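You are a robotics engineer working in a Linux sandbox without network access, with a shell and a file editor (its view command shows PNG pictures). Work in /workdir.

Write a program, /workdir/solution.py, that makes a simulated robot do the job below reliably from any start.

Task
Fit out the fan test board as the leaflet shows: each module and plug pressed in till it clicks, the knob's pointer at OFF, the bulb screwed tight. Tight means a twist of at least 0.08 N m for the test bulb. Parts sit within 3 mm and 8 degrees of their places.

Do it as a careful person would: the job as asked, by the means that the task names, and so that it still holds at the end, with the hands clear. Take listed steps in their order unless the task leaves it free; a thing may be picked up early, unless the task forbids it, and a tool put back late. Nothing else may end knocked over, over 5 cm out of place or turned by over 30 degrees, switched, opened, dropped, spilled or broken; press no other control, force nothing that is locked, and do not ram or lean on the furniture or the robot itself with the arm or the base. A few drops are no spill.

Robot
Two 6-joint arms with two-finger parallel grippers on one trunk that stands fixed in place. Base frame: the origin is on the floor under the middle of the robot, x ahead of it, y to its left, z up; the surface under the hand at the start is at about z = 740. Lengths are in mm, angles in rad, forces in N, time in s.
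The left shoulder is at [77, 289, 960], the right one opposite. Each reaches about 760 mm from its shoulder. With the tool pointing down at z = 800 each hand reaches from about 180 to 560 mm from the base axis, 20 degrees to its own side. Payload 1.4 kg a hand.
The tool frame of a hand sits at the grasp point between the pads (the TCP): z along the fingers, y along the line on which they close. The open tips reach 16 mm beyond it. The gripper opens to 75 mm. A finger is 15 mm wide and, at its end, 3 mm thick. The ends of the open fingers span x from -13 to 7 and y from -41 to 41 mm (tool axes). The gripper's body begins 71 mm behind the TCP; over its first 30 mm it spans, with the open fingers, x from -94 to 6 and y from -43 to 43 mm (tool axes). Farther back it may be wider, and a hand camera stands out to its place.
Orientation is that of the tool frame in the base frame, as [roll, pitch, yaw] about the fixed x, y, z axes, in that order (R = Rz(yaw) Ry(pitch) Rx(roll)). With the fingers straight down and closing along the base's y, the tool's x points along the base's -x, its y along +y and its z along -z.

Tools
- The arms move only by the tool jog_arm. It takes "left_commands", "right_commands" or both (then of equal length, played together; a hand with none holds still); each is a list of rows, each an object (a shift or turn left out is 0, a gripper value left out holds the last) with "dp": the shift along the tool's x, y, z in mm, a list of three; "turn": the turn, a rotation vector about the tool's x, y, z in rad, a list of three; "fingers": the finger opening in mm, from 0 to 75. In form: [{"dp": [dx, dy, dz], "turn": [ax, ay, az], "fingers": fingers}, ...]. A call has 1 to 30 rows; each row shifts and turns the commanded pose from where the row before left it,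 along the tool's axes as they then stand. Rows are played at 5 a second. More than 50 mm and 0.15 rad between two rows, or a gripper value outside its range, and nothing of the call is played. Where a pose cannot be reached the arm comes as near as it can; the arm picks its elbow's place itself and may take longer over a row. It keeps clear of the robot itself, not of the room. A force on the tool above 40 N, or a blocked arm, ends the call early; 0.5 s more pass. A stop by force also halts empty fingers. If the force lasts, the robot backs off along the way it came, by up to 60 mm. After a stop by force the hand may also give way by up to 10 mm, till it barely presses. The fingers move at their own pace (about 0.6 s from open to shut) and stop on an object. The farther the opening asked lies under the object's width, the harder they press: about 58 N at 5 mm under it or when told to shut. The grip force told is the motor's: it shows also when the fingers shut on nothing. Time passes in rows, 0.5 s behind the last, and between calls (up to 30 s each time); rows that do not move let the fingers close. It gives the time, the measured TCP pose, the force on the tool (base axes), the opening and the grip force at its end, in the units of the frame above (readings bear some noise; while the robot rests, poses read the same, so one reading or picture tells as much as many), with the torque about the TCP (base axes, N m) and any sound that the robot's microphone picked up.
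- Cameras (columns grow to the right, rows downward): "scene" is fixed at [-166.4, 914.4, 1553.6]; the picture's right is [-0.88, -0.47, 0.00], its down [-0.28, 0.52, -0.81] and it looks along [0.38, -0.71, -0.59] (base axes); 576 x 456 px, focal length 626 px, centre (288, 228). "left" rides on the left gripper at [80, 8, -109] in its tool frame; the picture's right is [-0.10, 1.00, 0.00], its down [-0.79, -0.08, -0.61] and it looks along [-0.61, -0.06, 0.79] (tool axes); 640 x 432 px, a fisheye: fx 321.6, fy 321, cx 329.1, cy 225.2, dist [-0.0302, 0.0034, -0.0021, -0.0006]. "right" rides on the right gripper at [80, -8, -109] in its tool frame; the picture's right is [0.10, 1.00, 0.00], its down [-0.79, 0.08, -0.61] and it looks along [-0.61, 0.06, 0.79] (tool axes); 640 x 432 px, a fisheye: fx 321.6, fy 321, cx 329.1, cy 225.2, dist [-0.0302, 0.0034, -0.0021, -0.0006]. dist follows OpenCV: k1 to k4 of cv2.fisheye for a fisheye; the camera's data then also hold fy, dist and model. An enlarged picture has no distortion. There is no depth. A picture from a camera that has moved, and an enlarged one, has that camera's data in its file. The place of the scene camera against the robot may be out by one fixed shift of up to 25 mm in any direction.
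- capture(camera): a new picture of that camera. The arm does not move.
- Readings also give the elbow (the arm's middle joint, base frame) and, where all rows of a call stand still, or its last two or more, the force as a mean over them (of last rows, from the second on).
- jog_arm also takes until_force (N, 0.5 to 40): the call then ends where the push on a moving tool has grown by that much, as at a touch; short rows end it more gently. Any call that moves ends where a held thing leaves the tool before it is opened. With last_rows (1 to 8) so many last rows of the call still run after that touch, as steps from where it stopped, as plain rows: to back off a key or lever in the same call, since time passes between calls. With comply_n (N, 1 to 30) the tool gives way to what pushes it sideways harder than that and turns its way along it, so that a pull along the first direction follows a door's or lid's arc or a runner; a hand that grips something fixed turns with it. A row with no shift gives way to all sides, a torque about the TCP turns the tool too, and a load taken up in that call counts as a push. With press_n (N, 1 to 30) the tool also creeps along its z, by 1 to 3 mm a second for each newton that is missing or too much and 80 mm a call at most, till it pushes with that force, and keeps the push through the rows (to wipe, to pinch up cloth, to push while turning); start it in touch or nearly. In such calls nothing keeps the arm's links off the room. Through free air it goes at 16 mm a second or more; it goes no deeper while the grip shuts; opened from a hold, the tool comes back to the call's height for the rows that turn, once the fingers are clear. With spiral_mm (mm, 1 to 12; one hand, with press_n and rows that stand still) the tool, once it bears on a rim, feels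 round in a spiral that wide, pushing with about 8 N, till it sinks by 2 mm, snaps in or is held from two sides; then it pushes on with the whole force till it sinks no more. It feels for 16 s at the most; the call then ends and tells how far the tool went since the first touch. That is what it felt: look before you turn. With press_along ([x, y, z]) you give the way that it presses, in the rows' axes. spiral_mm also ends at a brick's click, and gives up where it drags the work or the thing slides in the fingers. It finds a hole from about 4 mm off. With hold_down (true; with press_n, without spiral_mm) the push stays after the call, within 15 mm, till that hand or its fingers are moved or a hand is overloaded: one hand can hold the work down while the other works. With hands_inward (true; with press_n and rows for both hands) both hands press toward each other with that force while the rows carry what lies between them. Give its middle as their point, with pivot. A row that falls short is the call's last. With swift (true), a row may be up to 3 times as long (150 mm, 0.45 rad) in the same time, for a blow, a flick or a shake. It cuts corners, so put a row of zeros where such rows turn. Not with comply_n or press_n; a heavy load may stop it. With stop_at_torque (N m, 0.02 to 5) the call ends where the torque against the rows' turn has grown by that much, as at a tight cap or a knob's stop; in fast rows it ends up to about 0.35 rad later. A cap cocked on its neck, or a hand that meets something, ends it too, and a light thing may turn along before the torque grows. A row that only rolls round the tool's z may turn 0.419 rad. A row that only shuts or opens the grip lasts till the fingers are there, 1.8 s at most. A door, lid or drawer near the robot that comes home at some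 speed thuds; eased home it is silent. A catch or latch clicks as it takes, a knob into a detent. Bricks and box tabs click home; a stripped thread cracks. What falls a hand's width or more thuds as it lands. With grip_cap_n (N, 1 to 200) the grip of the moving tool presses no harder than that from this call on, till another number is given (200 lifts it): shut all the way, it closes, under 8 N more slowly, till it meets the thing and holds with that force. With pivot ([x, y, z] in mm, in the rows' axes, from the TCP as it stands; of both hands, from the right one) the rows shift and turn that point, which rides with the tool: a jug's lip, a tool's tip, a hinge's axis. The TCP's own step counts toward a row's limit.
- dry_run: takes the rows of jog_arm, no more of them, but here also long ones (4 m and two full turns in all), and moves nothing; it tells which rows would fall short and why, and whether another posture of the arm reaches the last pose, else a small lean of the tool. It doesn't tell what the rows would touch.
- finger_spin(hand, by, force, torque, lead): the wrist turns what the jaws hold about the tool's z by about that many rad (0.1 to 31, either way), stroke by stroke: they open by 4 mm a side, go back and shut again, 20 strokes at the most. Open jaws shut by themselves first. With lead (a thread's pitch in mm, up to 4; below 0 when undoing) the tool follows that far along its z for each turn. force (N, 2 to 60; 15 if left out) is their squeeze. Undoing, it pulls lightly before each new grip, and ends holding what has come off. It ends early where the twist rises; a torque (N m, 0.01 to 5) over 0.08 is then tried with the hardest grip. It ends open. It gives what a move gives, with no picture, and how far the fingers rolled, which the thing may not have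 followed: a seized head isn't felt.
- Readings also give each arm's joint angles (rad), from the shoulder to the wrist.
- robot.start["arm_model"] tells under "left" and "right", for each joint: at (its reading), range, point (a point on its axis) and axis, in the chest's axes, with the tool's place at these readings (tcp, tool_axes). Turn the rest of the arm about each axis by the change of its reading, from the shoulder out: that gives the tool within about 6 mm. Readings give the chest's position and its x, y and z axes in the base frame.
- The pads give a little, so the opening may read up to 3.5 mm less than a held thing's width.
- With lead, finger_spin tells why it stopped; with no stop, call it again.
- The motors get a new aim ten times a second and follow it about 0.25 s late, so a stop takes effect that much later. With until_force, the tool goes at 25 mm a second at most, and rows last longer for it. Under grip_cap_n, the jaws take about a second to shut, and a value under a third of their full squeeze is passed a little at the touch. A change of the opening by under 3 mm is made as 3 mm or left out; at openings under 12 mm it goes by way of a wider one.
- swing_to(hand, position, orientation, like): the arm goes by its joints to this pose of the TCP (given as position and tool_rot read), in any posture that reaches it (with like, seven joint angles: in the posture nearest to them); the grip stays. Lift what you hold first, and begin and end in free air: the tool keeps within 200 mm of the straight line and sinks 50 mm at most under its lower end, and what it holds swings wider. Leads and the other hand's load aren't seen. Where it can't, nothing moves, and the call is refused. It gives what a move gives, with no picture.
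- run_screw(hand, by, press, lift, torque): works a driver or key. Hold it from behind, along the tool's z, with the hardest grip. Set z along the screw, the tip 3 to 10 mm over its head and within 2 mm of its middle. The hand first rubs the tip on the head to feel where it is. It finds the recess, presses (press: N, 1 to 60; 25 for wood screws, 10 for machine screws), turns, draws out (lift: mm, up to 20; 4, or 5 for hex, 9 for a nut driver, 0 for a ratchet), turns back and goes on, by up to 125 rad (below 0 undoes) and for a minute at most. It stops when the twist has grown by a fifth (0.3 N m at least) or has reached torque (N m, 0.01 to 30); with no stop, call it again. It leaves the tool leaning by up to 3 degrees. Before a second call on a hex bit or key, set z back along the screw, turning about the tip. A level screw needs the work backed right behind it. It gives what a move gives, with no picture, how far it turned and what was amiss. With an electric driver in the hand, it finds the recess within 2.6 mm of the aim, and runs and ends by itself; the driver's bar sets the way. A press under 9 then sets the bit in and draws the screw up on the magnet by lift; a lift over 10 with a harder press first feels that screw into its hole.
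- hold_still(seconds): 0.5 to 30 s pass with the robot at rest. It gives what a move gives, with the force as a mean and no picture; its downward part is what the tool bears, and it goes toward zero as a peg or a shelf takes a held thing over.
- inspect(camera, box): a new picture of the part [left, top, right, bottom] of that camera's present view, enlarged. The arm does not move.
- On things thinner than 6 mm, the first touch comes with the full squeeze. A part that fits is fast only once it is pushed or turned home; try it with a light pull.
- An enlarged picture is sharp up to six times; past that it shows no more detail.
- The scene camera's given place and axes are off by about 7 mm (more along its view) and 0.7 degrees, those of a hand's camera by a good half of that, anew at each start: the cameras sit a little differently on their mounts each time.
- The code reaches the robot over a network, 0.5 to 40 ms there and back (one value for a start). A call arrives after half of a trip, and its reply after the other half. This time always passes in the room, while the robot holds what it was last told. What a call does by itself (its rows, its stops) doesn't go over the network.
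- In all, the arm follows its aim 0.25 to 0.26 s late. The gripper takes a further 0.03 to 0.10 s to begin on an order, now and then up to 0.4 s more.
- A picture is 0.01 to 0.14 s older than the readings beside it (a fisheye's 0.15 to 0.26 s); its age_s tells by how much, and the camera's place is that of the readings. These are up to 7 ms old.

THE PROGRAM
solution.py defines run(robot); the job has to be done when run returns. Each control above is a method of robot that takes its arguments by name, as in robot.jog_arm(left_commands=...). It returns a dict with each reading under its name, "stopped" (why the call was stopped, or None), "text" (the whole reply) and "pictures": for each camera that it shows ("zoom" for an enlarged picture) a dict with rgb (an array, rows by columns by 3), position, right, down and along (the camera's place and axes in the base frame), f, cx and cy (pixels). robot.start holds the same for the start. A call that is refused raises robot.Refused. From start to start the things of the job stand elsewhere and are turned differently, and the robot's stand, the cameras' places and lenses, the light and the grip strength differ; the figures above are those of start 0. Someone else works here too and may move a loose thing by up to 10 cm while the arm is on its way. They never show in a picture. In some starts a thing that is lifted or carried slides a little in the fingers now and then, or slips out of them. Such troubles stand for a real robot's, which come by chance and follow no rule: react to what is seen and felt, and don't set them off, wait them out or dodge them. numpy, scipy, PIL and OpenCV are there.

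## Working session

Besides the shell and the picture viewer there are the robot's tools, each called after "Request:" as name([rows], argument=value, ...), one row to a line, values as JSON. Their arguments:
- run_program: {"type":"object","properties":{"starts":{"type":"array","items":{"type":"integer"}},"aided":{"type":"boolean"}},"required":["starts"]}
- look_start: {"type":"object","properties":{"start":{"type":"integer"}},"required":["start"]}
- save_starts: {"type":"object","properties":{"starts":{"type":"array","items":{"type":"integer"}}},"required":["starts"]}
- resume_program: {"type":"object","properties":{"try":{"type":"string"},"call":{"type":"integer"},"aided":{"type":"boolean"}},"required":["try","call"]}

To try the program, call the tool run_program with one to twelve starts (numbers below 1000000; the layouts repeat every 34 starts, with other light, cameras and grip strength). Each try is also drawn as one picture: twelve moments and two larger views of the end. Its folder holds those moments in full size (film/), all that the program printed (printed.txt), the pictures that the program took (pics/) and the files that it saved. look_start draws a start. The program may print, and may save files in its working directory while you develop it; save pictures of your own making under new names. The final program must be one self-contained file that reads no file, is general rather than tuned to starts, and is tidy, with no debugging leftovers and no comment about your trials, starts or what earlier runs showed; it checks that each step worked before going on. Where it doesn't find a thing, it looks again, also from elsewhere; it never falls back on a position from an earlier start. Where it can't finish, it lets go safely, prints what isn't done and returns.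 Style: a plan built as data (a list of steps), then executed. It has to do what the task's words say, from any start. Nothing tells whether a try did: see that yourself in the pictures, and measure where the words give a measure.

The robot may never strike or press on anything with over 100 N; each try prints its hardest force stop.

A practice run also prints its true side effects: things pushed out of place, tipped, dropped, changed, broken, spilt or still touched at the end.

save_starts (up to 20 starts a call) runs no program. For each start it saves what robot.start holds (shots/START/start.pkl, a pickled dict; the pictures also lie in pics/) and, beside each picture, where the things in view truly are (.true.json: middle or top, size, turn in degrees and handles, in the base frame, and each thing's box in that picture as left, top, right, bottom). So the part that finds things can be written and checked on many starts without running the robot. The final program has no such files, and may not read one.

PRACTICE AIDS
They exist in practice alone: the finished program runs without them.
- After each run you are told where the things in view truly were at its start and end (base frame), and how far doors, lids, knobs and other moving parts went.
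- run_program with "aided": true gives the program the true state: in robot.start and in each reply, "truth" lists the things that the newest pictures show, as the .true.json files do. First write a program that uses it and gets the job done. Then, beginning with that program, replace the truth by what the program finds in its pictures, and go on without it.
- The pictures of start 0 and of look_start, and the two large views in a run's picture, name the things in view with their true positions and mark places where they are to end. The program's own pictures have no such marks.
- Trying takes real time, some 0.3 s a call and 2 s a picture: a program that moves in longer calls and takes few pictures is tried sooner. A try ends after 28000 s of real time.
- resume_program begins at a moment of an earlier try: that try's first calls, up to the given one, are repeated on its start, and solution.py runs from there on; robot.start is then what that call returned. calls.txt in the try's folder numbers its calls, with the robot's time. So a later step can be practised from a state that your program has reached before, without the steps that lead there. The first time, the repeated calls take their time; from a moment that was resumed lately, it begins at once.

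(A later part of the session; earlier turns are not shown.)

```bash
cd /workdir && cat src/75_hands.py src/77_fit.py src/90_main.py
```

```text
# ---------------------------------------------------------------- taking, handing over and laying down

def squeeze(part):
    return 25 if part.kind == "bulb" else 200


def opening(cell, arm, part, tool, width):
    """The opening at which the fingers have most room between a part and its neighbours."""
    gaps = np.minimum(width + np.arange(4, 17, 2), 75)
    centres, radii = hand_balls(np.repeat(tool[None], len(gaps), 0), gaps, arm.side)
    room = clearance(centres[:, radii == 0] + 4 * UP, 0, cell.around(part), 9)
    return gaps[np.minimum(room, (gaps - width) / 2).argmax()]


def hover(cell, part, grip):
    """Brings a hand, open, to where it starts for a grip."""
    arm, tool = grip.arm, part.pose @ grip.tool
    cell.travel(arm, arm.reach(frame(p=45 * grip.back) @ tool), opening(cell, arm, part, tool, grip.width))


def straddle(arm, part, tool):
    """Gets the fingers round a part that is as wide as they open: one goes down first, and shoves the part against itself."""
    across, tips = tool[:3, 1], apply(tool, [0, 0, 14])
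    lift = apply(part.pose, part.shape.corners)[:, 2].max() - apply(tool, FINGER_POINTS)[:, 2].min() - 0.5
    rolled = frame(turn(0.14 * np.cross(UP, across)), tips + lift * UP + 3.5 * across) @ frame(p=-tips) @ tool
    arm.glide(shift(z=14) @ rolled)
    arm.settle(shift(z=14) @ rolled, mm=(1, 1, 3), degrees=(1, 1, 2), tries=3)
    arm.glide(rolled, 35)
    arm.settle(rolled, mm=(1.5, 1.5, 1), degrees=(1, 1, 2), tries=3)
    trace("rolled", deg6(offset(rolled, arm.tool)))  #dev
    arm.glide(frame(p=-8 * across) @ rolled, 20)
    trace("shoved", deg6(offset(frame(p=-8 * across) @ rolled, arm.tool)))  #dev
    part.pose = frame(p=-7 * across) @ part.pose
    arm.glide(frame(p=-7.5 * across) @ tool, 20)


def close_on(part, grip, force):
    """Goes in from where the hand hovers and grips the part."""
    arm, tool, wide = grip.arm, part.pose @ grip.tool, grip.arm.gap
    if grip.width > WIDE:
        straddle(arm, part, tool)
    else:
        near = frame(p=np.clip((arm.tool - tool)[:3, 3] @ grip.back, 0, 17) * grip.back) @ tool
        arm.glide(near)
        arm.settle(near, mm=max(0.15 * (wide - grip.width), 0.6) + 3 * abs(grip.back), degrees=(2, 2, 2), tries=3)
        arm.glide(tool, 35)
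    short = arm.settle(part.pose @ grip.tool, mm=(1.3, 1.3, 1), degrees=(2.5, 2.5, 2.5), tries=3)
    trace("at grip", deg6(offset(part.pose @ grip.tool, arm.tool)), arm.gap, grip.width)  #dev
    if short > 4:
        raise Trouble(f"the fingers can't get round the {part.kind}")
    arm.grip(grip.width - 14, force)
    if not -5.5 < arm.gap - grip.width < 2.5:
        trace("gap", arm.gap)  #dev
        arm.grip(wide)
        raise Trouble(f"the fingers missed the {part.kind}")
    astray = twist_of(inv(arm.tool) @ part.pose @ grip.tool) * [1, 0, 1, 0, 1, 0]
    arm.part, arm.held, arm.pinched, arm.strikes = part, twist(astray) @ inv(grip.tool), arm.gap, 0


def take(cell, part, grip, choose):
    """Hovers over a part and measures it till the grip, as choose renews it, suits where the part lies; then picks it up."""
    measured = False
    for _ in range(5):
        arm, tool = grip.arm, part.pose @ grip.tool
        trace(part.kind, arm.hand, "cost %.1f" % grip.cost, desc(tool), "w%.0f" % grip.width, "" if grip.back is UP else "FETCH")  #dev
        cell.park(cell.other(arm))
        eye = apply(tool, arm.model.mount[:3, 3]) + 45 * grip.back
        points = apply(part.pose, part.shape.points[part.shape.seen_from(apply(inv(part.pose), eye))[0][::5]])
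        hidden = unhidden(points, eye, [(t, -1) for t in cell.around(part)]).mean() < 0.55
        if not (hidden and not measured and vantage(cell, arm, points, [220, 300], lambda rays: rays[:, 2], part)):
            hover(cell, part, grip)
            if hidden and measured:
                break
        locate(cell, arm, part)
        measured, grip = True, choose(grip)
        if grip.cost > FETCH + 1:
            raise Trouble(f"no grip on the {part.kind} as it lies")
        change = offset(arm.tool, frame(p=45 * grip.back) @ part.pose @ grip.tool)
        if grip.arm is arm and norm(change[:3]) < 12 and norm(change[3:]) < 0.2 and arm.gap > min(grip.width + 3, 73):
            break
    else:
        hover(cell, part, grip)
    cell.tried = grip
    close_on(part, grip, squeeze(part))
    grip.arm.glide(frame(p=45 * grip.back) @ grip.arm.tool)
    check_held(cell, grip.arm)


def release(cell, arm):
    part, arm.part = arm.part, None
    arm.grip(min(opening(cell, arm, part, arm.tool, arm.gap + 1.5), arm.gap + 11))


def withdraw(arm):
    """Lifts the hand, as nearly straight up along its pads as it can reach."""
    ways = [frame(p=up * way_up(arm.tool)) @ arm.tool @ shift(z=-back) for up, back in ((45, 0), (32, 0), (22, 15), (10, 30), (0, 35))]
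    arm.glide(next((way for way in ways if np.isfinite(arm.model.joints(way)).all()), arm.tool))


def put_down(cell, arm, goal):
    """Sets the held part down at the pose goal and lets go."""
    part = arm.part
    cell.park(cell.other(arm))
    cell.travel(arm, arm.reach(shift(z=30) @ goal @ inv(arm.held)))
    check_held(cell, arm)
    arm.glide(shift(z=6) @ goal @ inv(arm.held))
    arm.settle(shift(z=6) @ goal, arm.held, mm=(2.5, 2.5, 3), degrees=(1, 1, 3), tries=2)
    for _ in range(3):
        height = part.pose[2, 3]
        arm.glide(shift(z=goal[2, 3] - 4 - height) @ arm.tool, 30)
        if height - part.pose[2, 3] < 1.5 or part.pose[2, 3] < goal[2, 3] + 0.3:
            break
    trace("put", deg6(offset(goal, part.pose)))  #dev
    pose = shift(*(part.pose - goal)[:2, 3]) @ goal
    release(cell, arm)
    part.pose = pose
    withdraw(arm)


def hand_over(cell, giver, grip, pose):
    """Holds the part out at pose, where the other hand takes it with that grip."""
    part, taker = giver.part, grip.arm
    cell.park(taker)
    cell.travel(giver, giver.reach(pose @ inv(giver.held)))
    before = giver.held
    check_held(cell, giver)
    if norm(apply(before, part.shape.centre) - apply(giver.held, part.shape.centre)) > 2.5:
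        return
    grip = grip._replace(back=-(part.pose @ grip.tool)[:3, 2])
    cell.travel(taker, taker.reach(part.pose @ grip.tool @ shift(z=-45)), grip.width + 9)
    fit = fit_shape([look(cell, taker, surroundings(part, 15))], part.shape, part.pose, level_prior(part.shape, part.pose, 2, 1.5), 4, but=part)
    trace("offered %.2f shown %.2f" % (fit.score, fit.shown), deg6(offset(part.pose, fit.pose)), desc(giver.tool), desc(taker.tool))  #dev
    if fit.score > 0.45:
        part.pose = fit.pose
    close_on(part, grip, squeeze(part))
    release(cell, giver)
    giver.glide(giver.tool @ shift(z=-45))
    cell.park(giver)
    check_held(cell, taker)


# ---------------------------------------------------------------- pressing in and screwing

def press(arm, pose, aim, force):
    """Leans on the held part, which is at pose, straight down with force N; then eases off, or the robot would take the arm for blocked."""
    q = arm.reach(pose @ inv(aim))
    rest, full = arm.holding(q), arm.pushing(q, force, aim[:3, 3])
    arm.send([(arm.command + full) / 2, full, full, full, rest + (full - rest) * 0.1 / max(abs(full - rest).max(), 0.1)])


def land(arm, rim, aim):
    """Lets the held part down by the shoulder alone, which keeps it on its line, and tells whether it went in."""
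    arm.nudge(np.eye(6)[1] * ((arm.tool @ aim - rim)[2, 3] + 2.5) / -arm.slopes(aim[:3, 3])[2, 1])
    for force in (7, 13):
        press(arm, shift(z=-1) @ arm.tool @ aim, aim, force)
        trace("leaned", deg6(offset(rim, arm.tool @ aim)))  #dev
        if (rim - arm.tool @ aim)[2, 3] > 2.5:
            return True
    return False


def enter(cell, arm, seat):
    """Lines the held part up over its seat and starts it in."""
    part, watching, misses = arm.part, False, 0
    loose = np.array([1, 1, 1, 1, 1, 1 if LOOKS[part.kind][1] else 0.15])
    for _ in range(20):
        goals, costs = seatings(cell, arm, seat)
        if np.isinf(costs).all():
            return
        rim = shift(z=seat.depth) @ goals[np.argmin(costs + 0.4 * norm(turn_of(goals[:, :3, :3] @ part.pose[:3, :3].T)))]
        off = offset(part.pose, rim) * loose
        if norm(off[:2]) > 15 or norm(off[3:]) > 0.2:
            cell.park(cell.other(arm))
            cell.travel(arm, arm.reach(shift(z=20) @ rim @ inv(arm.held)))
            watching = False
        if not watching and (part.kind == "capacitor" or misses > 1):
            watching = watch(cell, arm)
        aim = sight(cell, arm, watching)
        sweep = arm.slopes(aim[:3, 3])[:3, 1]
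        low = shift(*(4 * sweep / sweep[2])) @ rim
        off = offset(part.pose, low) * loose
        trace("seen", deg6(-off))  #dev
        if norm(off[:2]) > 15 or norm(off[3:]) > 0.2:
            continue
        if norm(off[:2]) > 5 or norm(off[3:]) > 0.08:
            arm.glide(shift(z=max(-off[2], 3)) @ low @ inv(aim), 40)
        far = norm(off[:3]) > 4 or norm(off[3:]) > 0.05
        if far:
            arm.glide(low @ inv(aim), 40)
        before = arm.tool @ aim
        worst = arm.settle(low, aim, (0.35, 0.35, 2.2), (1.5, 1.5, 0.7 / loose[5]), 4, sweep[:2] / sweep[2])
        trace("settled %.1f" % worst, deg6(offset(low, arm.tool @ aim)))  #dev
        if far or norm(offset(before, arm.tool @ aim)[:2]) > 1.5 or worst > 1.7:
            continue
        if land(arm, rim, aim):
            arm.held = aim
            part.pose = arm.tool @ aim
            return
        misses += 1
        arm.send([arm.holding(arm.q)])
        sight(cell, arm, watching)  #dev
        trace("missed", deg6(offset(rim, part.pose)))  #dev
        arm.glide(shift(z=6) @ arm.tool, 35)
        if misses == 6:
            break
    raise Trouble(f"the {part.kind} won't enter")


def grip_seated(cell, part, seat, grip, force):
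    """Grips a part that stands in its seat; gives how high that is, and the seat's pose as the arm reads it."""
    arm = grip.arm
    if np.isinf(grip.cost):
        raise Trouble(f"no grip on the {part.kind} in its seat")
    if norm(offset(arm.tool, seat.pose @ grip.tool) * [1, 1, 0.5, 100, 100, 100]) > 20:
        cell.park(cell.other(arm))
        hover(cell, Thing(part.kind, shift(z=(part.pose - seat.pose)[2, 3]) @ seat.pose), grip)
    height, reading = measure_seated(cell, arm, part, seat)
    heart = apply(grip.tool, [0, 0, 10])[2] * UP
    part.pose = reading @ frame(p=apply(part.pose, heart) - apply(seat.pose, heart)) @ seat.pose
    close_on(part, grip, force)
    return height, reading @ seat.pose


def press_home(cell, part, seat):
    """Presses a part that is in its seat till it clicks, and lets go."""
    arm = cell.holder(part)
    if not arm:
        prospects = Prospects(cell, part, seat)
        grip = prospects.grip(prospects.seated + prospects.costs + np.where(prospects.widths < WIDE, 0, 5))
        arm = grip.arm
        grip_seated(cell, part, seat, grip, 200)
    goal, aim = nearest_twin(part, seat), arm.held
    arm.glide(goal @ inv(aim), 35)
    for force in (13, 20, 25, 29, 33):
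        if cell.clicks < cell.due:
            with suppress(Trouble):
                press(arm, goal, aim, force)
            trace("F", force, deg6(offset(goal, arm.tool @ aim)), cell.clicks - cell.due, arm.reply["stopped"] or "")  #dev
    arm.send([arm.holding(arm.reach(goal @ inv(aim)))] * 2)
    height = measure_seated(cell, arm, part, seat)[0]
    release(cell, arm)
    cell.park(cell.other(arm))
    withdraw(arm)
    if height > 0.45 * cell.presses + (1.8 if cell.clicks >= cell.due else -9 * (not cell.presses)):
        cell.due, cell.presses = cell.clicks + 1, cell.presses + 1
        raise Trouble(f"the {part.kind} hasn't clicked home, and stands {height:.1f} mm high")


def stroke(cell, arm, part, axis, force):
    """Turns the gripped bulb clockwise about the upright line through axis, as far as there is room; lets go and gives the way back."""
    path = frame(p=axis) @ frame(rz(np.radians(np.arange(0, -81, -5)))) @ frame(p=-axis) @ arm.tool
    free = np.isfinite(grip_costs(cell.around(part), arm, path, arm.gap + 8, 1, 2))
    path = path[:np.r_[free, False].argmin()]
    arm.part = None
    if len(path) > 1:
        arm.follow(arm.reach(shift(z=-0.04 * np.arange(len(path))) @ path), 75, force=force)
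    trace("stroke", 5 * len(path) - 5, deg6(offset(path[-1], arm.tool)) if len(path) else "", cell.clicks - cell.due)  #dev
    arm.grip(arm.gap + 15)
    return path[::-1]


def screw_tight(cell, part, seat):
    """Turns the bulb that is in its holder till it goes no deeper and the lightly gripping fingers slip round it."""
    arm, heights, turned = cell.holder(part), [], [0]
    if arm:
        cell.park(cell.other(arm))
        press(arm, shift(z=-4) @ part.pose, arm.held, 7)
        arm.send([arm.holding(arm.q)] * 2)
        stroke(cell, arm, part, seat.pose[:3, 3], 5)
        withdraw(arm)
    grip = Prospects(cell, part, seat).screwing_grip()
    arm = grip.arm
    for _ in range(30):
        height, place = grip_seated(cell, part, seat, grip, 8)
        heights.append(height)
        if any(height < 2 and before - height < 0.3 * (turned[-1] - angle) / 100 and turned[-1] - angle > 130 for before, angle in zip(heights, turned)):
            release(cell, arm)
            return withdraw(arm)
        lean = (place - part.pose)[:3, 3] * [1, 1, 0]
        if norm(lean) > 0.8:
            arm.settle(frame(p=lean) @ arm.tool, mm=(0.5, 0.5, 3), degrees=(2.5, 2.5, 4), tries=4)
        back = stroke(cell, arm, part, place[:3, 3], 5 if height > 5 else 1)
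        turned.append(turned[-1] + 5 * len(back) - 5)
        if len(back) > 1:
            arm.follow(arm.reach(back), 140)
    raise Trouble("the bulb doesn't come tight")


# ---------------------------------------------------------------- the job

def seat_of(cell, step):
    return Seat(cell.board @ shift(step.x, step.y, step.z), step.depth)


def step_of(part):
    return next(step for step in PLAN if step.kind == part.kind)


def shut_in(cell):
    """A loose part that could be taken much better now than when the board has filled up, or None."""
    for part in cell.parts:
        if part not in cell.fitted + cell.at_hand:
            last = max(k for k, step in enumerate(PLAN) if step.kind == part.kind)
            then = cell.fixed + [Thing(step.kind, seat_of(cell, step).pose) for step in PLAN[:last]]
            tools, widths, _, _ = grasps(part.kind)
            if min(grip_costs(then, arm, part.pose @ tools, widths).min() for arm in cell.arms) > 4:
                late = fetch_grip(cell, part, then).cost
                trace("late", part.kind, "%.1f" % (FETCH - late))  #dev
                if late > FETCH - 1.5 and late > fetch_grip(cell, part, cell.fixed + cell.fitted).cost + 0.4:
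                    return part
            cell.at_hand.append(part)
    return None


def fetch(cell, part, step):
    """Picks up the part, or first one that is in the way of it."""
    for _ in range(3):
        wanted = part.kind == step.kind
        choose = partial(Prospects(cell, part, seat_of(cell, step if wanted else step_of(part))).best_grip, wanted)
        grip = choose()
        if grip.cost > FETCH - 1.2:
            bare = fetch_grip(cell, part, cell.fixed + cell.fitted)
            others = [other for other in cell.parts if other is not part and other not in cell.fitted]
            trace("tight", part.kind, "%.1f bare %.1f" % (FETCH - grip.cost, FETCH - bare.cost))  #dev
            if others and bare.cost < min(grip.cost - 0.5, FETCH + 0.5):
                balls = arm_balls(bare.arm.model, bare.arm.reach(bare.pose), bare.width + 5)
                part = min(others, key=lambda other: clearance(*balls, [other]))
                continue
        if grip.cost < FETCH + 0.7:
            return take(cell, part, grip, choose)
    raise Trouble(f"no way to take the {part.kind}")


def lay_aside(cell, arm):
    place = Prospects(cell, arm.part, seat_of(cell, step_of(arm.part))).best_place(arm)[1]
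    if place is None:
        raise Trouble(f"no place for the {arm.part.kind}")
    put_down(cell, arm, place)


def carry(cell, arm, seat):
    """Takes the held part to its seat, or else to the other hand or to the table for a better grip."""
    part, prospects = arm.part, Prospects(cell, arm.part, seat)
    options = [(seatings(cell, arm, seat)[1].min() + 3 * arm.strikes, partial(enter, cell, arm, seat))]
    if options[0][0] > REGRIP + 1:
        cost, grip, pose = prospects.best_meeting(arm)
        options.append((cost + arm.strikes, partial(hand_over, cell, arm, grip, pose)))
        if cost > HAND_OVER + 2.5 or part.pose[2, 2] > 0.9 or arm.strikes:
            cost, pose = prospects.best_place(arm)
            options.append((cost, partial(put_down, cell, arm, pose)))
    cost, action = min(options, key=lambda option: option[0])
    trace("carry", ["%s %.1f" % (a.func.__name__, c) for c, a in options])  #dev
    if np.isinf(cost):
        raise Trouble(f"no way on with the {part.kind}")
    action()


def advance(cell, step):
    """Makes the next move of a step, going by where things are now; tells whether the step is done."""
    seat = seat_of(cell, step)
    parts = [part for part in cell.parts if part.kind == step.kind and part not in cell.fitted]
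    part = min(parts, key=lambda part: (not cell.holder(part), not in_seat(part, seat), part.middle[0]), default=None)
    busy = next((arm for arm in cell.arms if arm.part), None)
    if busy and busy.part is not part:
        lay_aside(cell, busy)
    elif part and in_seat(part, seat):
        if part.kind == "bulb":
            screw_tight(cell, part, seat)
        if cell.holder(part) or cell.clicks < cell.due:
            press_home(cell, part, seat)
        part.pose = nearest_twin(part, seat)
        cell.fitted.append(part)
    elif busy:
        carry(cell, busy, seat)
    elif part is None or cell.last_seen is not None:
        search(cell)
        if step.kind in missing(cell):
            raise Trouble(f"the {step.kind} isn't found")
    else:
        fetch(cell, shut_in(cell) or part, step)
    return part in cell.fitted


def recover(cell):
    """Frees the hands after a trouble; a part that has slipped out is forgotten."""
    cell.shunned += [cell.tried] * (cell.tried is not None)
    for arm in sorted(cell.arms, key=lambda arm: arm.part is not None):
        with suppress(Trouble):
            if arm.slipped:
                cell.forget(arm.part)
                arm.part = None
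            arm.strikes += 1
            if cell.room(arm, arm.q) < 12:
                if not arm.part:
                    arm.grip(arm.gap + 8)
                withdraw(arm)


def perform(cell, step):
    """Sees one step through, move by move, and starts afresh from wherever things are after a trouble."""
    troubles, cell.shunned, cell.tried = 0, [], None
    cell.due, cell.presses = cell.clicks + (step.kind != "bulb"), 0
    trace("=====", step.kind)  #dev
    for _ in range(50):
        try:
            if advance(cell, step):
                return
        except Trouble as trouble:
            print(f"{step.kind}: {trouble}")
            recover(cell)
            troubles += 1
            if troubles == 8:
                break
    raise Trouble(f"the {step.kind} couldn't be fitted")


def stand_down(cell):
    """Sets down what a hand still holds and takes both arms back."""
    for arm in cell.arms:
        with suppress(Trouble):
            if arm.part:
                lay_aside(cell, arm)
        with suppress(Trouble):
            cell.park(arm)


def run(robot):
    cell = Cell(robot)
    try:
        set_up(cell)
        for step in PLAN:
            perform(cell, step)
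        print("All parts are fitted.")
    except Trouble as trouble:
        print(f"Stopped: {trouble}. Not done: {', '.join(step.kind for step in PLAN[len(cell.fitted):])}.")
    stand_down(cell)
```

```bash
cd /workdir && cat src/80_start.py src/40_hand.py dev/t_log.py dev/t_x8.py dev/lib.py t.sh; sed -n 1,60p dev/g1.py
```

```text
# ---------------------------------------------------------------- getting to know the room

ABOVE_ALL = Thing("parts", np.eye(4), block((150, 900), (-900, 900), (700, 820)))
SURVEY = [(side, x, y) for side, rows in ((-1, (-30, -220, -410)), (1, (-70, 130, 320))) for k, y in enumerate(rows)
          for x in (-165, 10, 190)[::1 - 2 * (k % 2)]]


def find_board(view):
    """Fits the board to a view, in which it may lie anywhere on the table."""
    low, step = np.array([250, -350]), 2.5
    uv = view.pixels(at(grid(np.arange(low[0], 850, step), np.arange(low[1], 400, step)), PLATE)).reshape(240, 300, 2)
    top = np.float32(cv2.remap(view.rgb, np.float32(uv), None, cv2.INTER_LINEAR).min(2))
    best = (-np.inf, None)
    for yaw, scale in grid(np.radians(np.arange(-114, -65, 4)), [0.92, 1, 1.08]):
        template = np.zeros((96, 144), np.float32)
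        for corners, value in [(PLATE_OUTLINE, 1)] + [(rect(w - 3.6, 40.4, x, y), 0) for x, y, w in WINDOWS]:
            uv = (corners @ rz(yaw)[:2, :2].T * scale / step + [48, 72])[:, ::-1]
            cv2.fillConvexPoly(template, np.int32(uv * 8), value, shift=3)
        _, value, _, (u, v) = cv2.minMaxLoc(cv2.matchTemplate(top, template - cv2.GaussianBlur(template, (0, 0), 8), cv2.TM_CCORR))
        if value > best[0]:
            best = value, frame(rz(yaw), [*(low + step * np.array([v + 48, u + 72])), PLATE])
    fits = [fit_shape([view], BOARD, best[1] @ shift(*near), stiffness(25, 5), 12) for near in grid([-8, 0, 8], [-8, 0, 8])]
    return fit_shape([view], BOARD, max(fits, key=lambda fit: fit.score).pose, stiffness(25, 5), 2, most=600)


def first_look(cell):
    """Finds the board roughly, from high up."""
    cell.fixed = [BEAM, Thing("all", shift(z=40), ABOVE_ALL.shape), Thing("far", np.eye(4), block((620, 900), (-900, 900), (700, 1050)))]
    for arm in cell.arms:
        arm.anchor()
    for arm in cell.arms:
        cell.park(cell.other(arm))
        cell.travel(arm, arm.reach(pointing([380, 110 * arm.side, 1020], -0.25 * arm.side, 0.45)), 0)
        fit = find_board(arm.shoot(at(grid([330, 720], [-250, 280]), PLATE)))
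        trace("board %.2f" % fit.score, fit.pose[:3, 3].round())  #dev
        if fit.score > 0.5:
            cell.board = frame(rz(heading(fit.pose[:3, 0])), [*fit.pose[:2, 3], PLATE])
            cell.fixed = [Thing(t.kind, t.pose, t.shape, t.pad + 25) for t in furniture(cell.board)[1:] + [ABOVE_ALL]] + [BEAM]
            return
    raise Trouble("the board isn't seen")


def sight_board(cell, arm):
    """Looks at the board in nine postures that differ widely, and takes the camera's white from its plate."""
    cell.park(cell.other(arm))
    q = np.vstack([cell.outlooks(arm, apply(cell.board, [-x * arm.side, 0, 0]), [270, 340]) for x in (0, 70)])
    q, weights = q[arm.model.tool(q)[:, 2, 2] < -0.7], np.array([2, 1.5, 1, 1.3, 1.5, 0.8])
    todo, sightings, colours = [np.argmin(abs(q - q.mean(0)) @ weights)], [], []
    while len(todo) < 9:
        todo.append(cdist(q * weights, q[todo] * weights).min(1).argmax())
    while todo:
        with suppress(Trouble):
            cell.travel(arm, q[todo.pop(abs(q[todo] - arm.q).max(1).argmin())], 0)
            view = arm.shoot(apply(cell.board, at(PLATE_OUTLINE * 1.1, 0)))
            fit = find_board(view)
            if fit.score > 0.55:
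                sightings.append(Sighting(arm.hand, arm.q, inv(view.camera) @ fit.pose, fit.information))
                plate = apply(fit.pose, at(grid(np.arange(-120, 140, 20), [-3, 3]), 0))
                colours += [view.rgb[v, u] for u, v in view.pixels(plate[view.shows(plate)]).astype(int)]
    if len(sightings) < 5:
        raise Trouble(f"the {arm.hand} camera can't make out the board")
    arm.white = np.median(colours, 0) / np.median(colours, 0).mean()
    return sightings


def overlook(cell, arm, place):
    """A view of the table round a place, from above, in a list that is empty if the arm can't get there."""
    cell.park(cell.other(arm))
    points = at(circle(140, *place[:2], 12), TABLE + 15)
    return [arm.shoot(points)] if vantage(cell, arm, (points + points.mean(0)) / 2, [320, 370], lambda rays: -1.7 * norm(rays[:, :2])) else []


def survey(cell):
    return [view for side, x, y in SURVEY for view in overlook(cell, cell.arms[side < 0], cell.board[:2, 3] + [x, y])]


def missing(cell):
    return list((Counter(step.kind for step in PLAN) - Counter(part.kind for part in cell.parts)).elements())


def take_stock(cell, views, usual):
    if missing(cell):
        found = find_parts(views, missing(cell), cell.board, cell.fixed + cell.parts, usual)
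        cell.parts += found
        trace("found", len(found), [(t.kind, round(t.merit, 2), t.middle.round().tolist()) for t in found if t.merit < 0.55 or not usual], "missing", missing(cell))  #dev


def set_up(cell):
    """Calibrates both arms on the board, and finds the racks and the parts."""
    first_look(cell)
    sightings = [sighting for arm in cell.arms for sighting in sight_board(cell, arm)]
    models, cell.board = calibrate(sightings, cell.board)
    for arm in cell.arms:
        arm.model = models[arm.hand]
    R = np.array([twist_of(inv(cell.board) @ models[s.hand].tool(s.q) @ models[s.hand].mount @ s.seen) for s in sightings])  #dev
    trace(len(sightings), "rms", deg6(R.std(0)), cell.board[:2, 3].round(1), np.degrees(heading(cell.board[:3, 0])).round(1))  #dev
    cell.fixed = furniture(cell.board) + [ABOVE_ALL]
    views = survey(cell)
    cell.fixed = furniture(cell.board) + find_racks(views, cell.board)
    for usual in (True, False):
        take_stock(cell, views, usual)


def search(cell):
    """Looks for the parts whose places aren't known: round where one was last seen, and then all over the table."""
    if cell.last_seen is not None:
        place, cell.last_seen, views = cell.last_seen, None, []
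        for arm in sorted(cell.arms, key=lambda arm: -arm.side * place[1]):
            views += overlook(cell, arm, place)
            take_stock(cell, views, False)
            if not missing(cell):
                return
    take_stock(cell, survey(cell), False)


# ---------------------------------------------------------------- the hand's shape

FINGER = np.array([(16, -6.5, 2.8), (5, -17, 4.6), (-5, -26, 6.8), (-21, -41, 12), (-33, -53, 17), (-48, -93, 23), (-60, -93, 23)])


def finger_shape(sign):
    """A finger with its pad in the plane y = 0; FINGER lists z, its back edge's x and its thickness."""
    rings = [at(rect(6.5 - back, thick, (6.5 + back) / 2, sign * thick / 2), z) for z, back, thick in FINGER[::-1]]
    return Shape([rings[k:k + 2] for k in range(len(rings) - 1)], spacing=20)


def finger_points():
    points = []
    for z in (16, 12, 8, 3, -3, -10, -18, -27, -37, -48, -60):
        back, thick = (np.interp(-z, -FINGER[:, 0], FINGER[:, k]) for k in (1, 2))
        points.append(grid(np.linspace(back, 6.5, 3 + int((6.5 - back) / 18)), [0, thick], [z]))
    return np.vstack(points)


FINGER_SHAPES = {sign: finger_shape(sign) for sign in (-1, 1)}
FINGER_POINTS = finger_points()
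PALM = Shape([prism(rect(101, 110, -44, 0), -90, -52), lathe([(31, -200), (31, -88)], -44, 0, 8)], spacing=1e4)
CAMERA = Shape([prism(rect(112, 40, 44, 0), -131, -106)], spacing=1e4)
HAND_BALLS = np.array([*np.c_[grid([-82, -56, -30, -4], [-32, 0, 32], [-76]), np.full(12, 15)], (-80, 0, -98, 20),
                       *[(-44, 0, z, 31) for z in (-105, -135, -166)],
                       *[(x, 8, -119, 7) for x in range(-5, 80, 12)], (87, 8, -118, 14.5)], float)
LINK_RADII = np.array([42, 42, 42, 42, 45, 45, 45, 48, 55, 48, 48])


def hand_balls(T, gap, side):
    """Centres and radii of balls that cover the fingers and the hand with its camera."""
    across = np.multiply.outer(gap, [[0, 0.5, 0]])
    fingers = np.concatenate([FINGER_POINTS + across, FINGER_POINTS * [1, -1, 1] - across], -2)
    centres = np.concatenate([apply(T, fingers), apply(T, HAND_BALLS[:, :3] * [1, side, 1])], -2)
    return centres, np.r_[np.zeros(2 * len(FINGER_POINTS)), HAND_BALLS[:, 3]]


def arm_balls(model, q, gap):
    """The same for the hand and the whole arm."""
    T, points, axes = chain(model.side, q + model.errors[:6] + sag(model.side, q))
    hand, radii = hand_balls(T, gap, model.side)
    shoulder, elbow, wrist, neck = (points[..., k, :] for k in (1, 2, 3, 4))
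    links = [neck + model.side * s * axes[..., 4, :] for s in (45, 72)] + [(neck + wrist) / 2]
    links += [wrist + s / 5 * (elbow - wrist) for s in range(6)] + [elbow + s * (shoulder - elbow) for s in (0.3, 0.6)]
    return apply(model.base, np.concatenate([hand, np.stack(links, -2)], -2)), np.r_[radii, LINK_RADII]


def finger_covers(T, gap, margin):
    fingers = [Thing("finger", T @ shift(y=sign * gap / 2), shape) for sign, shape in FINGER_SHAPES.items()]
    return [(thing, margin) for thing in [Thing("palm", T, PALM), *fingers]]


def hands_apart(givers, gaps, taker, gap):
    """How near two hands come while one goes in to the pose taker, and the other leaves each of the poses givers."""
    hand = [t for t, _ in finger_covers(np.eye(4), gap + 4, 0)] + [Thing("camera", np.eye(4), CAMERA)]
    room = np.full(len(givers), 15.0)
    for come, go in ((0, 0), (14, 0), (0, 14), (35, 0), (0, 35)):
        clear = room > 4
        if clear.any():
            poses = shift(z=come) @ inv(taker) @ givers[clear] @ shift(z=-go)
            room[clear] = np.minimum(room[clear], clearance(*hand_balls(poses, gaps[clear] + 4, 0), hand, 15))
    return room




import pickle,time,os
np.set_printoptions(precision=1,suppress=True,linewidth=170)
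LOG={'shots':[],'calls':[],'notes':[]}
def show6(T): return np.r_[T[:3,3],np.degrees(turn_of(T[:3,:3]))]
def deg6(x): return np.r_[x[:3],np.degrees(x[3:])]
_shoot=Arm.shoot;_note=Arm.note;TAG=[''];NOW=[0];_print=print;TRACE=open('trace.txt','w')
def trace(*a): _print('%4.0f'%NOW[0],*a,file=TRACE,flush=True)
def print(*a): _print('%4.0f'%NOW[0],*a,flush=True);trace('!!!',*a)
def desc(T):
    z=T[:3,2];return '%d@%d%s'%(np.degrees(np.arccos(min(1,-z[2]))),np.degrees(heading(z)) if z[2]>-.999 else np.degrees(heading(-T[:3,0])),'h' if T[2,0]>.05 else '')
def shoot(arm,pts):
    v=_shoot(arm,pts);LOG['shots'].append(dict(hand=arm.hand,q=arm.q,gap=arm.gap,tag=TAG[0],f=v.f,cx=v.middle[0]+.5,cy=v.middle[1]+.5,time=NOW[0],call=len(LOG['calls']),camera=v.camera,white=arm.white,
        parts=[(t.kind,t.pose) for t in CELL[0].parts] if CELL else [],part=CELL[0].parts.index(arm.part) if arm.part else None));v.shot=LOG['shots'][-1];return v
_move=View.move
def move(v,m): _move(v,m);v.shot['camera']=v.camera
View.move=move
CELL=[];_init=Cell.__init__
def init(c,robot): _init(c,robot);CELL[:]=[c]
Cell.__init__=init
def note(arm,reply,idle=False):
    _note(arm,reply,idle);NOW[0]=reply['time_s']
    if reply.get('heard') and reply['heard']!='snap': trace('HEARD',reply['heard'])
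    LOG['calls'].append(dict(hand=arm.hand,tag=TAG[0],cmd=arm.command,q=arm.q,reply={k:v for k,v in reply.items() if k not in('pictures','truth','text')}))
Arm.shoot=shoot;Arm.note=note
START=os.getcwd().split('start')[-1];_set_up=set_up;USE_CACHE=False
def set_up(c):
    f='/workdir/tmp/found%s.pkl'%START
    if USE_CACHE and os.path.exists(f):
        b,R,F,E,W=pickle.load(open(f,'rb'));c.board=b
        for a in c.arms:
            a.model=Calibration(a.side,E[a.hand]);a.anchor()
            if isinstance(W,dict): a.white=W[a.hand]
        c.fixed=furniture(b)+[Thing(n,p,RACKS[n][1]) for n,p in R];c.parts=[Thing(n,p) for n,p in F]
    else:
        _set_up(c)
        pickle.dump((c.board,[(t.kind,t.pose) for t in c.fixed if t.kind in RACKS],[(t.kind,t.pose) for t in c.parts],{a.hand:a.model.errors for a in c.arms},{a.hand:a.white for a in c.arms}),open('found.pkl','wb'))
    LOG['errors']={a.hand:a.model.errors for a in c.arms};LOG['board']=c.board;LOG['racks']=[(t.kind,t.pose) for t in c.fixed if t.kind in RACKS]
_run=run
def run(robot):
    try: _run(robot)
    finally:
        import resource;c=CELL[0];LOG['errors']={a.hand:a.model.errors for a in c.arms};LOG['board']=c.board
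        pickle.dump(LOG,open('log.pkl','wb'));print('cpu %.0f rss %d clicks %d'%(time.process_time(),resource.getrusage(0).ru_maxrss/1000,c.clicks))
USE_CACHE=True
PLAN_=PLAN;_perform=perform
def perform(cell,step):
    if PLAN.index(step) in {'8':(1,5,12,14,15),'7':(1,14)}[START]: _perform(cell,step)
import sys,glob,pickle,json,time,os
sys.path.insert(0,'/workdir'); sys.path.insert(0,'/workdir/dev')
for _f in sorted(glob.glob('/workdir/src/[0-9]*.py')):
    exec(compile(open(_f).read(),_f,'exec'))
from mont import mont
np.set_printoptions(precision=2,suppress=True,linewidth=170)
def campose(p):
    u,_,v=np.linalg.svd(np.c_[p['right'],p['down'],p['along']]);return frame(u@v,p['position'])
def draw(view,items,gamma=0.7,scale=1,crop=None):
    im=(255*(view.rgb[...,::-1]/255.)**gamma).astype(np.uint8)
    if scale!=1: im=cv2.resize(im,None,fx=scale,fy=scale,interpolation=cv2.INTER_CUBIC)
    im=np.ascontiguousarray(im);allp=[]
    for it in items:
        shape,pose=it[:2];col=it[2] if len(it)>2 else (0,0,255)
        idx,_=shape.seen_from(apply(inv(pose),view.camera[:3,3]))
        P=apply(pose,shape.points[idx]);ok=view.shows(P,but=it[3] if len(it)>3 else None)
        uv=(view.pixels(P)+.5)*scale-.5;allp.append(uv)
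        for (u,v),o in zip(uv,ok):
            if o: cv2.circle(im,(int(round(u*8)),int(round(v*8))),6,col,-1,cv2.LINE_AA,3)
    if crop:
        uv=np.vstack(allp);c=(uv.min(0)+uv.max(0))/2;r=(uv.max(0)-uv.min(0)).max()*.6
        M=np.array([[crop/2/r,0,crop/2-c[0]*crop/2/r],[0,crop/2/r,crop/2-c[1]*crop/2/r]])
        im=cv2.warpAffine(im,M,(crop,crop),flags=cv2.INTER_AREA)
    return im
def show6(T): return np.r_[T[:3,3],np.degrees(turn_of(T[:3,:3]))]
def load_shots(run):
    L=pickle.load(open(run+'/log.pkl','rb'));files=sorted(glob.glob(run+'/pics/*_zoom.png'),key=lambda f:int(f.split('/')[-1].split('_')[0]))
    out=[]
    for m,f in zip(L['shots'],files):
        j=json.load(open(f[:-3]+'json'));j['rgb']=np.ascontiguousarray(cv2.imread(f)[...,::-1]);j.update(f=m['f'],cx=m['cx'],cy=m['cy'])
        out.append((Shot(j,m['hand'],m['q'],m['play'],m['gap']),m['tag']))
    return L,out
def mkview(models,s,covers=()):
    T=models[s.hand].tool(s.q)
    v=View(s.picture,T@models[s.hand].mount,finger_covers(T,s.gap,1.0),(1,1,1));v.covers=list(covers);return v
Shot=namedtuple("Shot","picture hand q play gap")
#!/bin/sh
# t.sh RUN FROM TO [exclude-regex]
awk -v a=$2 -v b=$3 '$1>=a && $1<=b' /workdir/runs/$1/trace.txt | grep -v -E " reg ${4:+|$4}" | sed 's/  */ /g; s/\[ /[/g; s/ \]/]/g' | cut -c1-${W:-110}
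from dev.fake import *
def cell_for(k):
    b,R,F,E,A=pickle.load(open(f'/workdir/tmp/found{k}.pkl','rb'));c=Cell(Fake(k));c.board=b
    for a in c.arms:a.model=Calibration(a.side,E[a.hand])
    c.fixed=furniture(b)+[Thing(n,p,RACKS[n][1]) for n,p in R];c.parts=[Thing(n,p) for n,p in F];return c
def desc(T):
    z=T[:3,2];return '%d@%d%s'%(np.degrees(np.arccos(min(1,-z[2]))),np.degrees(heading(z)) if z[2]>-.999 else np.degrees(heading(-T[:3,0])),'h' if T[2,0]>.05 else '')
def hold(arm,part,g): arm.part,arm.held,arm.gap=part,inv(g.tool),g.width-1.5
if __name__=='__main__':
  for k in [int(a) for a in sys.argv[1:]]:
    c=cell_for(k);done=[];t=time.time();out=[]
    for s in PLAN:
        t1=time.time();seat=Seat(c.board@shift(s.x,s.y,s.z),s.depth);o=s.kind[:9]+':';easy=True
        part=min((p for p in c.parts if p.kind==s.kind and p not in done),key=lambda p:norm(p.middle-[380,-100,750]))
        for hop in range(6):
            P=Prospects(c,part,seat);arm=c.holder(part)
            if not arm:
                g=P.best_grip([]);arm=g.arm;fetch=g.back is not UP
                o+=' %s%s%.1f[%s w%d]'%('fetch' if fetch else '',arm.hand[0].upper(),FETCH-g.cost if fetch else g.cost,desc(part.pose@g.tool),g.width if g.width<99 else 0)
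                if fetch and g.cost>FETCH: o+=' FAIL';easy=False;break
                easy&=not fetch and g.width<WIDE;hold(arm,part,g)
            goals,costs=seatings(c,arm,seat);cs=costs.min()
            ch,g,M=P.best_meeting(arm) if cs>REGRIP+1 else (np.inf,0,0);cp,place=P.best_place(arm) if cs>REGRIP+1 and (ch>HAND_OVER+2.5 or part.pose[2,2]>.9) else (np.inf,0)
            if np.isinf(min(cs,ch,cp)): o+=' STUCK';easy=False;break
            if cs<=min(ch,cp): o+=' seat%.1f[%s]'%(cs,desc(goals[costs.argmin()]@inv(arm.held)));easy&=cs<3;break
            easy=False
            if ch<cp: o+=' hand%.1f[%s+%s]'%(ch,desc(M@inv(arm.held)),desc(M@g.tool));arm.part=None;hold(g.arm,part,g);part.pose=M
            else: o+=' put%.1f'%cp;arm.part=None;part.pose=place
        for a in c.arms:a.part=None
        part.pose=seat.pose;done.append(part)
        if not easy: out.append(o+' %.0fs'%(time.time()-t1))
    print(k,c.board[:2,3].round(),'%.0fs\n  '%(time.time()-t),'\n   '.join(out))
```

```bash
cd /workdir && cat src/35_kinematics.py; cat dev/rv.py; ls runs/028_start5
```

```text
# ---------------------------------------------------------------- the arms' geometry

SIDES = {"left": 1, "right": -1}
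DOWN = np.diag([-1.0, 1.0, -1.0])
JOINT_LOW = np.array([-2.5, -1.45, 0.5, -1.49, 0.1, -2.01])
JOINT_HIGH = np.array([1.12, 1.98, 2.95, 1.49, 3.04, 2.01])
FOREARM, FOREARM_RISE = math.hypot(245, 60), math.atan2(60, 245)
GEAR_GIVE = np.radians([0, 0.05, 0, 0.31, 0.88, 0])


def chain(side, q):
    """The tool's pose, and a point and the axis of each joint, at the joint angles q."""
    R1 = rz(-side * q[..., 0])
    R2, R3, R4 = (R1 @ ry(q[..., 1:k + 2].sum(-1) - k * np.pi / 2) for k in range(3))
    R6 = R4 @ rx(side * (q[..., 4] - np.pi / 2)) @ rz(side * q[..., 5])
    p1 = np.broadcast_to([60, 300.0 * side, 960], R1.shape[:-1])
    p2 = p1 + 20 * R1[..., 0]
    p3 = p2 + 264 * R2[..., 2]
    p4 = p3 + R3 @ [245, 0, 60]
    p5 = p4 - 74 * R4[..., 2]
    axes = [-side * R1[..., 2], R1[..., 1], R1[..., 1], R1[..., 1], side * R4[..., 0], side * R6[..., 2]]
    return frame(R6 @ DOWN, p5 + R6 @ [-44, 0, -166.3]), np.stack([p1, p2, p3, p4, p5, p5], -2), np.stack(axes, -2)


def angles(side, T):
    """The joint angles, elbow up, that give the tool's pose T; NaN beyond the arm's length."""
    wrist = apply(T, [-44, 0, -166.3]) - [60, 300.0 * side, 960]
    bearing = heading(wrist)
    R = rz(-bearing) @ T[..., :3, :3] @ DOWN
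    pitch, roll = np.arctan2(R[..., 0, 2], R[..., 2, 2]), -np.arcsin(np.clip(R[..., 1, 2], -1, 1))
    spin = heading((rx(-roll) @ ry(-pitch) @ R)[..., 0])
    out, up = norm(wrist[..., :2]) - 20 + 74 * np.sin(pitch), wrist[..., 2] + 74 * np.cos(pitch)
    cosine = (out * out + up * up - 264 ** 2 - FOREARM ** 2) / (2 * 264 * FOREARM)
    bend = np.arccos(np.where(abs(cosine) < 1, cosine, np.nan))
    shoulder = np.arctan2(out, up) - np.arctan2(FOREARM * np.sin(bend), 264 + FOREARM * cosine)
    elbow = bend + FOREARM_RISE
    return np.stack([-side * bearing, shoulder, elbow, wrap(pitch - shoulder - elbow + np.pi), side * roll + np.pi / 2, side * spin], -1)


def jacobian(side, q, point=(0, 0, 0)):
    """How a point of the tool's frame shifts, and the tool turns, with each joint."""
    T, points, axes = chain(side, q)
    return np.concatenate([np.cross(axes, apply(T, point)[..., None, :] - points), axes], -1).swapaxes(-1, -2)


def load(side, q):
    """The torques (N m) of the arm's own weight."""
    T, points, axes = chain(side, q)
    weights = np.triu(np.tile([0, 1.4, 1.0, 0.47, 0.4, 0.8], (6, 1))) * 9.81e-3
    centres = np.concatenate([(points[..., :-1, :] + points[..., 1:, :]) / 2, apply(T, [[-38, 0, -100]])], -2)
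    moments = weights @ centres - weights.sum(1)[:, None] * points
    return axes[..., 1] * moments[..., 0] - axes[..., 0] * moments[..., 1]


def sag(side, q):
    """How far the gears give under that weight."""
    torque = load(side, q)
    return GEAR_GIVE * torque + np.radians([0, 0, 0, 0.11, 0, 0]) * np.tanh(torque / 0.05)


def pointing(position, yaw=0.0, tilt=0.0):
    """A tool pose with the fingers closing level, leaning by tilt from straight down towards yaw."""
    return frame(rz(yaw) @ ry(-tilt) @ DOWN, position)


class Calibration:
    """What lies between an arm's readings and the truth: joint zeros, camera mount and base."""

    SPREAD = np.r_[np.radians([1.5, 1, 1, 3, 1.5, 1.5]), 1.5, 1.5, 5, np.radians([0.3] * 3), 3, 3, 5, np.radians([0.4, 0.5])]

    def __init__(self, side, errors=np.zeros(17)):
        self.side, self.errors = side, errors
        right, along = unit(np.array([-0.0979 * side, 0.9952, 0])), unit(np.array([-0.6095, -0.06 * side, 0.7905]))
        down = unit(np.cross(along, right))
        self.mount = frame(np.c_[np.cross(down, along), down, along], [80, 8 * side, -109.3]) @ twist(errors[6:12])
        shoulder = shift(60, 300 * side, 960)
        self.base = shoulder @ twist(np.r_[errors[12:16], errors[16] + math.radians(-1.2), 0]) @ inv(shoulder)

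    def tool(self, q):
        return self.base @ chain(self.side, q + self.errors[:6] + sag(self.side, q))[0]

    def joints(self, T):
        """The joint readings at which the tool truly has the pose T; NaN out of reach."""
        q = angles(self.side, inv(self.base) @ T) - self.errors[:6]
        q = q - sag(self.side, q)
        return np.where(((q > JOINT_LOW) & (q < JOINT_HIGH)).all(-1, keepdims=True), q, np.nan)


Sighting = namedtuple("Sighting", "hand q seen information")


def calibrate(sightings, board):
    """Fits both arms' errors and the level board's pose to sightings of the board."""
    def misfit(hand, errors, moved):
        model = Calibration(SIDES[hand], errors)
        q, seen = (np.array([s[k] for s in sightings if s.hand == hand]) for k in (1, 2))
        return twist_of(inv(model.tool(q) @ model.mount @ seen) @ board @ frame(rz(moved[3]), moved[:3]))

    x, step, slop = np.zeros(38), 1e-5, np.radians([0.08, 0.04, 0.04, 0.04, 0.05, 0.05])
    spread = np.r_[Calibration.SPREAD, Calibration.SPREAD, 100, 100, 1e-3, 1]
    for _ in range(5):
        normal, push = np.diag(1 / spread ** 2), -x / spread ** 2
        for k, hand in enumerate(SIDES):
            index = np.r_[np.arange(17) + 17 * k, 34:38]
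            r = np.stack([misfit(hand, y[:17], y[17:]) for y in x[index] + np.vstack([np.zeros(21), np.eye(21) * step])], -1)
            for s, off, J in zip([s for s in sightings if s.hand == hand], r[..., 0], (r[..., 1:] - r[..., :1]) / step):
                W = np.linalg.inv(np.linalg.inv(s.information) + J[:, :6] * slop ** 2 @ J[:, :6].T)
                W = W / (1 + off @ W @ off / 12)
                normal[np.ix_(index, index)] += J.T @ W @ J
                push[index] -= J.T @ W @ off
        x = x + np.linalg.solve(normal, push)
    models = {hand: Calibration(side, x[17 * k:17 * k + 17]) for k, (hand, side) in enumerate(SIDES.items())}
    return models, board @ frame(rz(x[37]), x[34:37])


"""views of a logged run"""
from dev.lib import *
def views(run,t0=0,t1=1e9):
    run='/workdir/runs/'+run
    L=pickle.load(open(run+'/log.pkl','rb'));files=sorted(glob.glob(run+'/pics/*_zoom.png'),key=lambda f:int(f.split('/')[-1].split('_')[0]));out=[]
    for m,f in zip(L['shots'],files):
        if t0<=m['time']<=t1:
            j=json.load(open(f[:-3]+'json'));j['rgb']=np.ascontiguousarray(cv2.imread(f)[...,::-1]);j.update(f=m['f'],cx=m['cx'],cy=m['cy'])
            T=m['camera']@inv(Calibration(SIDES[m['hand']],L['errors'][m['hand']]).mount) if 'errors' in L else np.eye(4)
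            v=View(j,m['camera'],finger_covers(T,m['gap'],1.0),m['white']);v.shot=m;out.append(v)
    return L,out
def mosaic(views,board,z,low=(-300,-560),high=(380,560),step=1.1):
    X,Y=np.meshgrid(np.arange(high[0],low[0],-step),np.arange(high[1],low[1],-step),indexing='ij')
    P=np.stack([X+board[0,3],Y+board[1,3],np.full_like(X,z)],-1);best=np.zeros(X.shape);im=np.zeros(X.shape+(3,),np.uint8)
    for v in views:
        uv=v.pixels(P).astype(np.float32);w=unit(v.camera[:3,3]-P)[...,2]*((uv>1)&(uv<v.size-2)).all(-1)
        r=cv2.remap(v.rgb,uv,None,cv2.INTER_LINEAR);m=w>best;im[m]=r[m];best[m]=w[m]
    return np.ascontiguousarray(im[...,::-1])
def survey_views(run):
    L,V=views(run,0,400);V=[v for v in V if not v.shot['parts']];return L,V[19:] if len(V)>=36 else V[-18:]
if __name__=='__main__':
    L,V=survey_views(sys.argv[1]);print(len(V));cv2.imwrite('tmp/m.png',mosaic(V,L['board'],755))
calls.txt
film
film.png
found.pkl
log.pkl
pics
printed.txt
solution.py
trace.txt
```

```bash
cd /workdir && W=130 ./t.sh 028_start9 880 1330 | head -120
```

```text
 884 at grip [-0.7 0.2 0.1 -0.4 0.2 0.] 58.1 44.0
 894 stroke 80 [0.2 -0.5 -1.5 -0.1 0.1 0.] 0
 900 in seat 0.73 shown 0.81 [-0.3 -0. 1.3 -0. 1. -0.]
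 903 at grip [0.2 0.5 0.7 -0.2 -0.1 0.2] 58.1 44.0
 913 stroke 80 [0.4 -0.6 -0.8 -0.1 0.1 -0.1] 0
 919 in seat 0.72 shown 0.81 [-0.2 -0. 0.8 0. 0.5 -0.]
 924 at grip [0.1 0.2 -0.1 -0.3 0.2 0.1] 58.1 44.0
 934 stroke 80 [0.1 -0.8 -0.9 -0.2 0.1 -0.1] 0
 939 in seat 0.73 shown 0.81 [-0.2 -0. -0. 0. 0.4 0.]
 943 at grip [0.4 0.5 -0.7 -0.1 0.2 -0.] 58.5 44.0
 953 stroke 80 [-1.1 -0.7 -1.4 0. 0. 0.7] 0
 958 in seat 0.70 shown 0.82 [-0.1 -0. -0.4 -0. 0.3 -0.]
 963 at grip [1. -0.5 0.2 -0.5 -0.3 -0.] 58.5 44.0
 970 HEARD pop
 974 !!! bulb: the left arm was stopped: stopped in row 14 (left hand): the held thing left the tool; the commanded pose is now th
 981 in seat 0.63 shown 0.83 [-0.1 0.1 1.5 0. -0.8 -0.]
 985 at grip [-0.5 0.8 -0.6 0.1 0.2 0.1] 60.0 44.0
 996 stroke 80 [-0.7 -0.7 -0.7 -0.5 0.3 1.8] -1
1001 in seat 0.72 shown 0.82 [-0.4 -0. 0.1 -0.4 1.9 -0.]
1005 at grip [-0.7 -0.3 -0.6 0. 0.1 -0.] 58.5 44.0
1017 stroke 80 [-0.5 -0.3 -2.4 -0.2 0.3 0.9] -1
1022 in seat 0.72 shown 0.81 [-0.3 0. 0.3 -0.1 1.3 -0.]
1031 at grip [-0.7 -0.7 0.3 -0.2 0. 0.1] 58.5 44.0
1041 stroke 80 [0.8 -0.6 -1.3 -0.6 0.2 1.6] -1
1047 in seat 0.69 shown 0.81 [-0.2 -0. 0.4 -0.2 1.1 -0.]
1050 at grip [-0.9 -0.6 0. -0.1 0.1 -0.] 58.5 44.0
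1058 in seat 0.65 shown 0.83 [-0. -0. 1.9 -0.1 -0.9 -0.]
1062 at grip [-0.7 -0.2 0.2 -0. 0.1 0.] 60.4 44.0
1066 F 13 [-0.6 -1.7 1.9 -0.2 -0.2 -0.2] -1 
1067 F 20 [-0.9 -2. 1.1 -0.3 -0.1 -0.2] -1 
1069 F 25 [-1.1 -0.8 0.3 -0.2 0.1 -0.1] -1 
1071 F 29 [-0.9 -0.8 0.4 -0.4 0.1 -0.] -1 
1072 F 33 [-0.6 0.4 0.5 -0.4 0.1 0.1] -1 
1074 in seat 0.69 shown 0.62 [0. 0. 0.5 0.4 -0.6 0.]
1077 !!! bulb: the bulb hasn't clicked home, and stands 0.5 mm high
1079 in seat 0.62 shown 0.84 [-0. 0. 0.7 0.3 -0.9 -0.]
1084 at grip [0.2 1.2 0.5 -0. -0. 0.2] 59.7 44.0
1098 !!! bulb: the left arm was stopped: stopped in row 11 (left hand): the held thing left the tool; the commanded pose is now th
1107 in seat 0.63 shown 0.83 [0. 0.1 1.5 -0.1 -0.7 -0.]
1111 at grip [0.4 0.5 0.7 -0. -0.1 0.2] 60.4 44.0
1121 stroke 80 [-0.7 2. -2.6 0.1 0.5 1.] -1
1127 in seat 0.71 shown 0.82 [-0.3 -0. 0.4 -0. 1.1 -0.]
1132 at grip [-1.3 0.2 0.2 0.3 0.4 0.] 58.5 44.0
1143 !!! bulb: the left arm was stopped: stopped in row 14 (left hand): the held thing left the tool; the commanded pose is now th
1152 in seat 0.63 shown 0.83 [-0.1 0. 1.6 -0.1 -0.7 0.1]
1156 at grip [-0.8 0.1 -0.6 -0.2 0.1 0.] 60.4 44.0
1166 stroke 80 [0.1 -1.3 -1.1 -0.6 0.4 1.6] -1
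1172 in seat 0.73 shown 0.82 [-0.3 -0. 0.2 -0.3 1.6 -0.]
1177 at grip [0.1 -0.2 0.4 0.4 -0.1 -0.1] 58.5 44.0
1189 stroke 80 [-0.2 0.2 -2.3 -0.1 0.1 1.] -1
1195 in seat 0.70 shown 0.81 [-0.2 -0. 0.4 -0.2 0.9 -0.]
1198 at grip [-0.2 -0.6 -0.8 -0. 0.1 -0.2] 58.5 44.0
1210 !!! bulb: the left arm was stopped: stopped in row 14 (left hand): the held thing left the tool; the commanded pose is now th
1218 in seat 0.64 shown 0.83 [-0. 0.1 1.7 -0.3 -0.7 0.]
1223 at grip [-0.3 -0.2 0.6 -0.2 -0. 0.1] 60.0 44.0
1233 stroke 80 [-0.8 2.1 -1.1 0.2 0.2 1.] -1
1238 in seat 0.72 shown 0.81 [-0.3 -0. 0.3 -0.2 1.3 -0.]
1242 at grip [0.7 -1. 0.7 -0.1 -0.1 0.] 58.5 44.0
1256 !!! bulb: the left arm was stopped: stopped in row 10 (left hand): the held thing left the tool; the commanded pose is now th
1263 in seat 0.63 shown 0.83 [-0.1 0.1 1.7 -0.2 -0.8 0.]
1268 at grip [-0.1 -0.2 -0.2 -0.1 0. -0.1] 59.7 44.0
1278 stroke 80 [-0.5 0.1 -1.2 -0.4 0.2 1.5] -1
1283 in seat 0.69 shown 0.81 [-0.2 0. 0.6 -0.1 0.9 -0.]
1287 at grip [0.1 -0.7 0.3 0.1 -0.1 -0.1] 58.5 44.0
1296 stroke 80 [0.2 0.2 -2.2 -0.1 0.3 0.8] -1
1302 in seat 0.69 shown 0.81 [-0.3 -0. 0.4 -0.2 1.1 -0.]
1305 at grip [-0.3 -1. 0.4 0. -0.2 -0.] 58.5 44.0
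1317 !!! bulb: the left arm was stopped: stopped in row 13 (left hand): the held thing left the tool; the commanded pose is now th
1326 in seat 0.61 shown 0.83 [-0.1 -0. 1.6 0.2 -0.9 0.]
```

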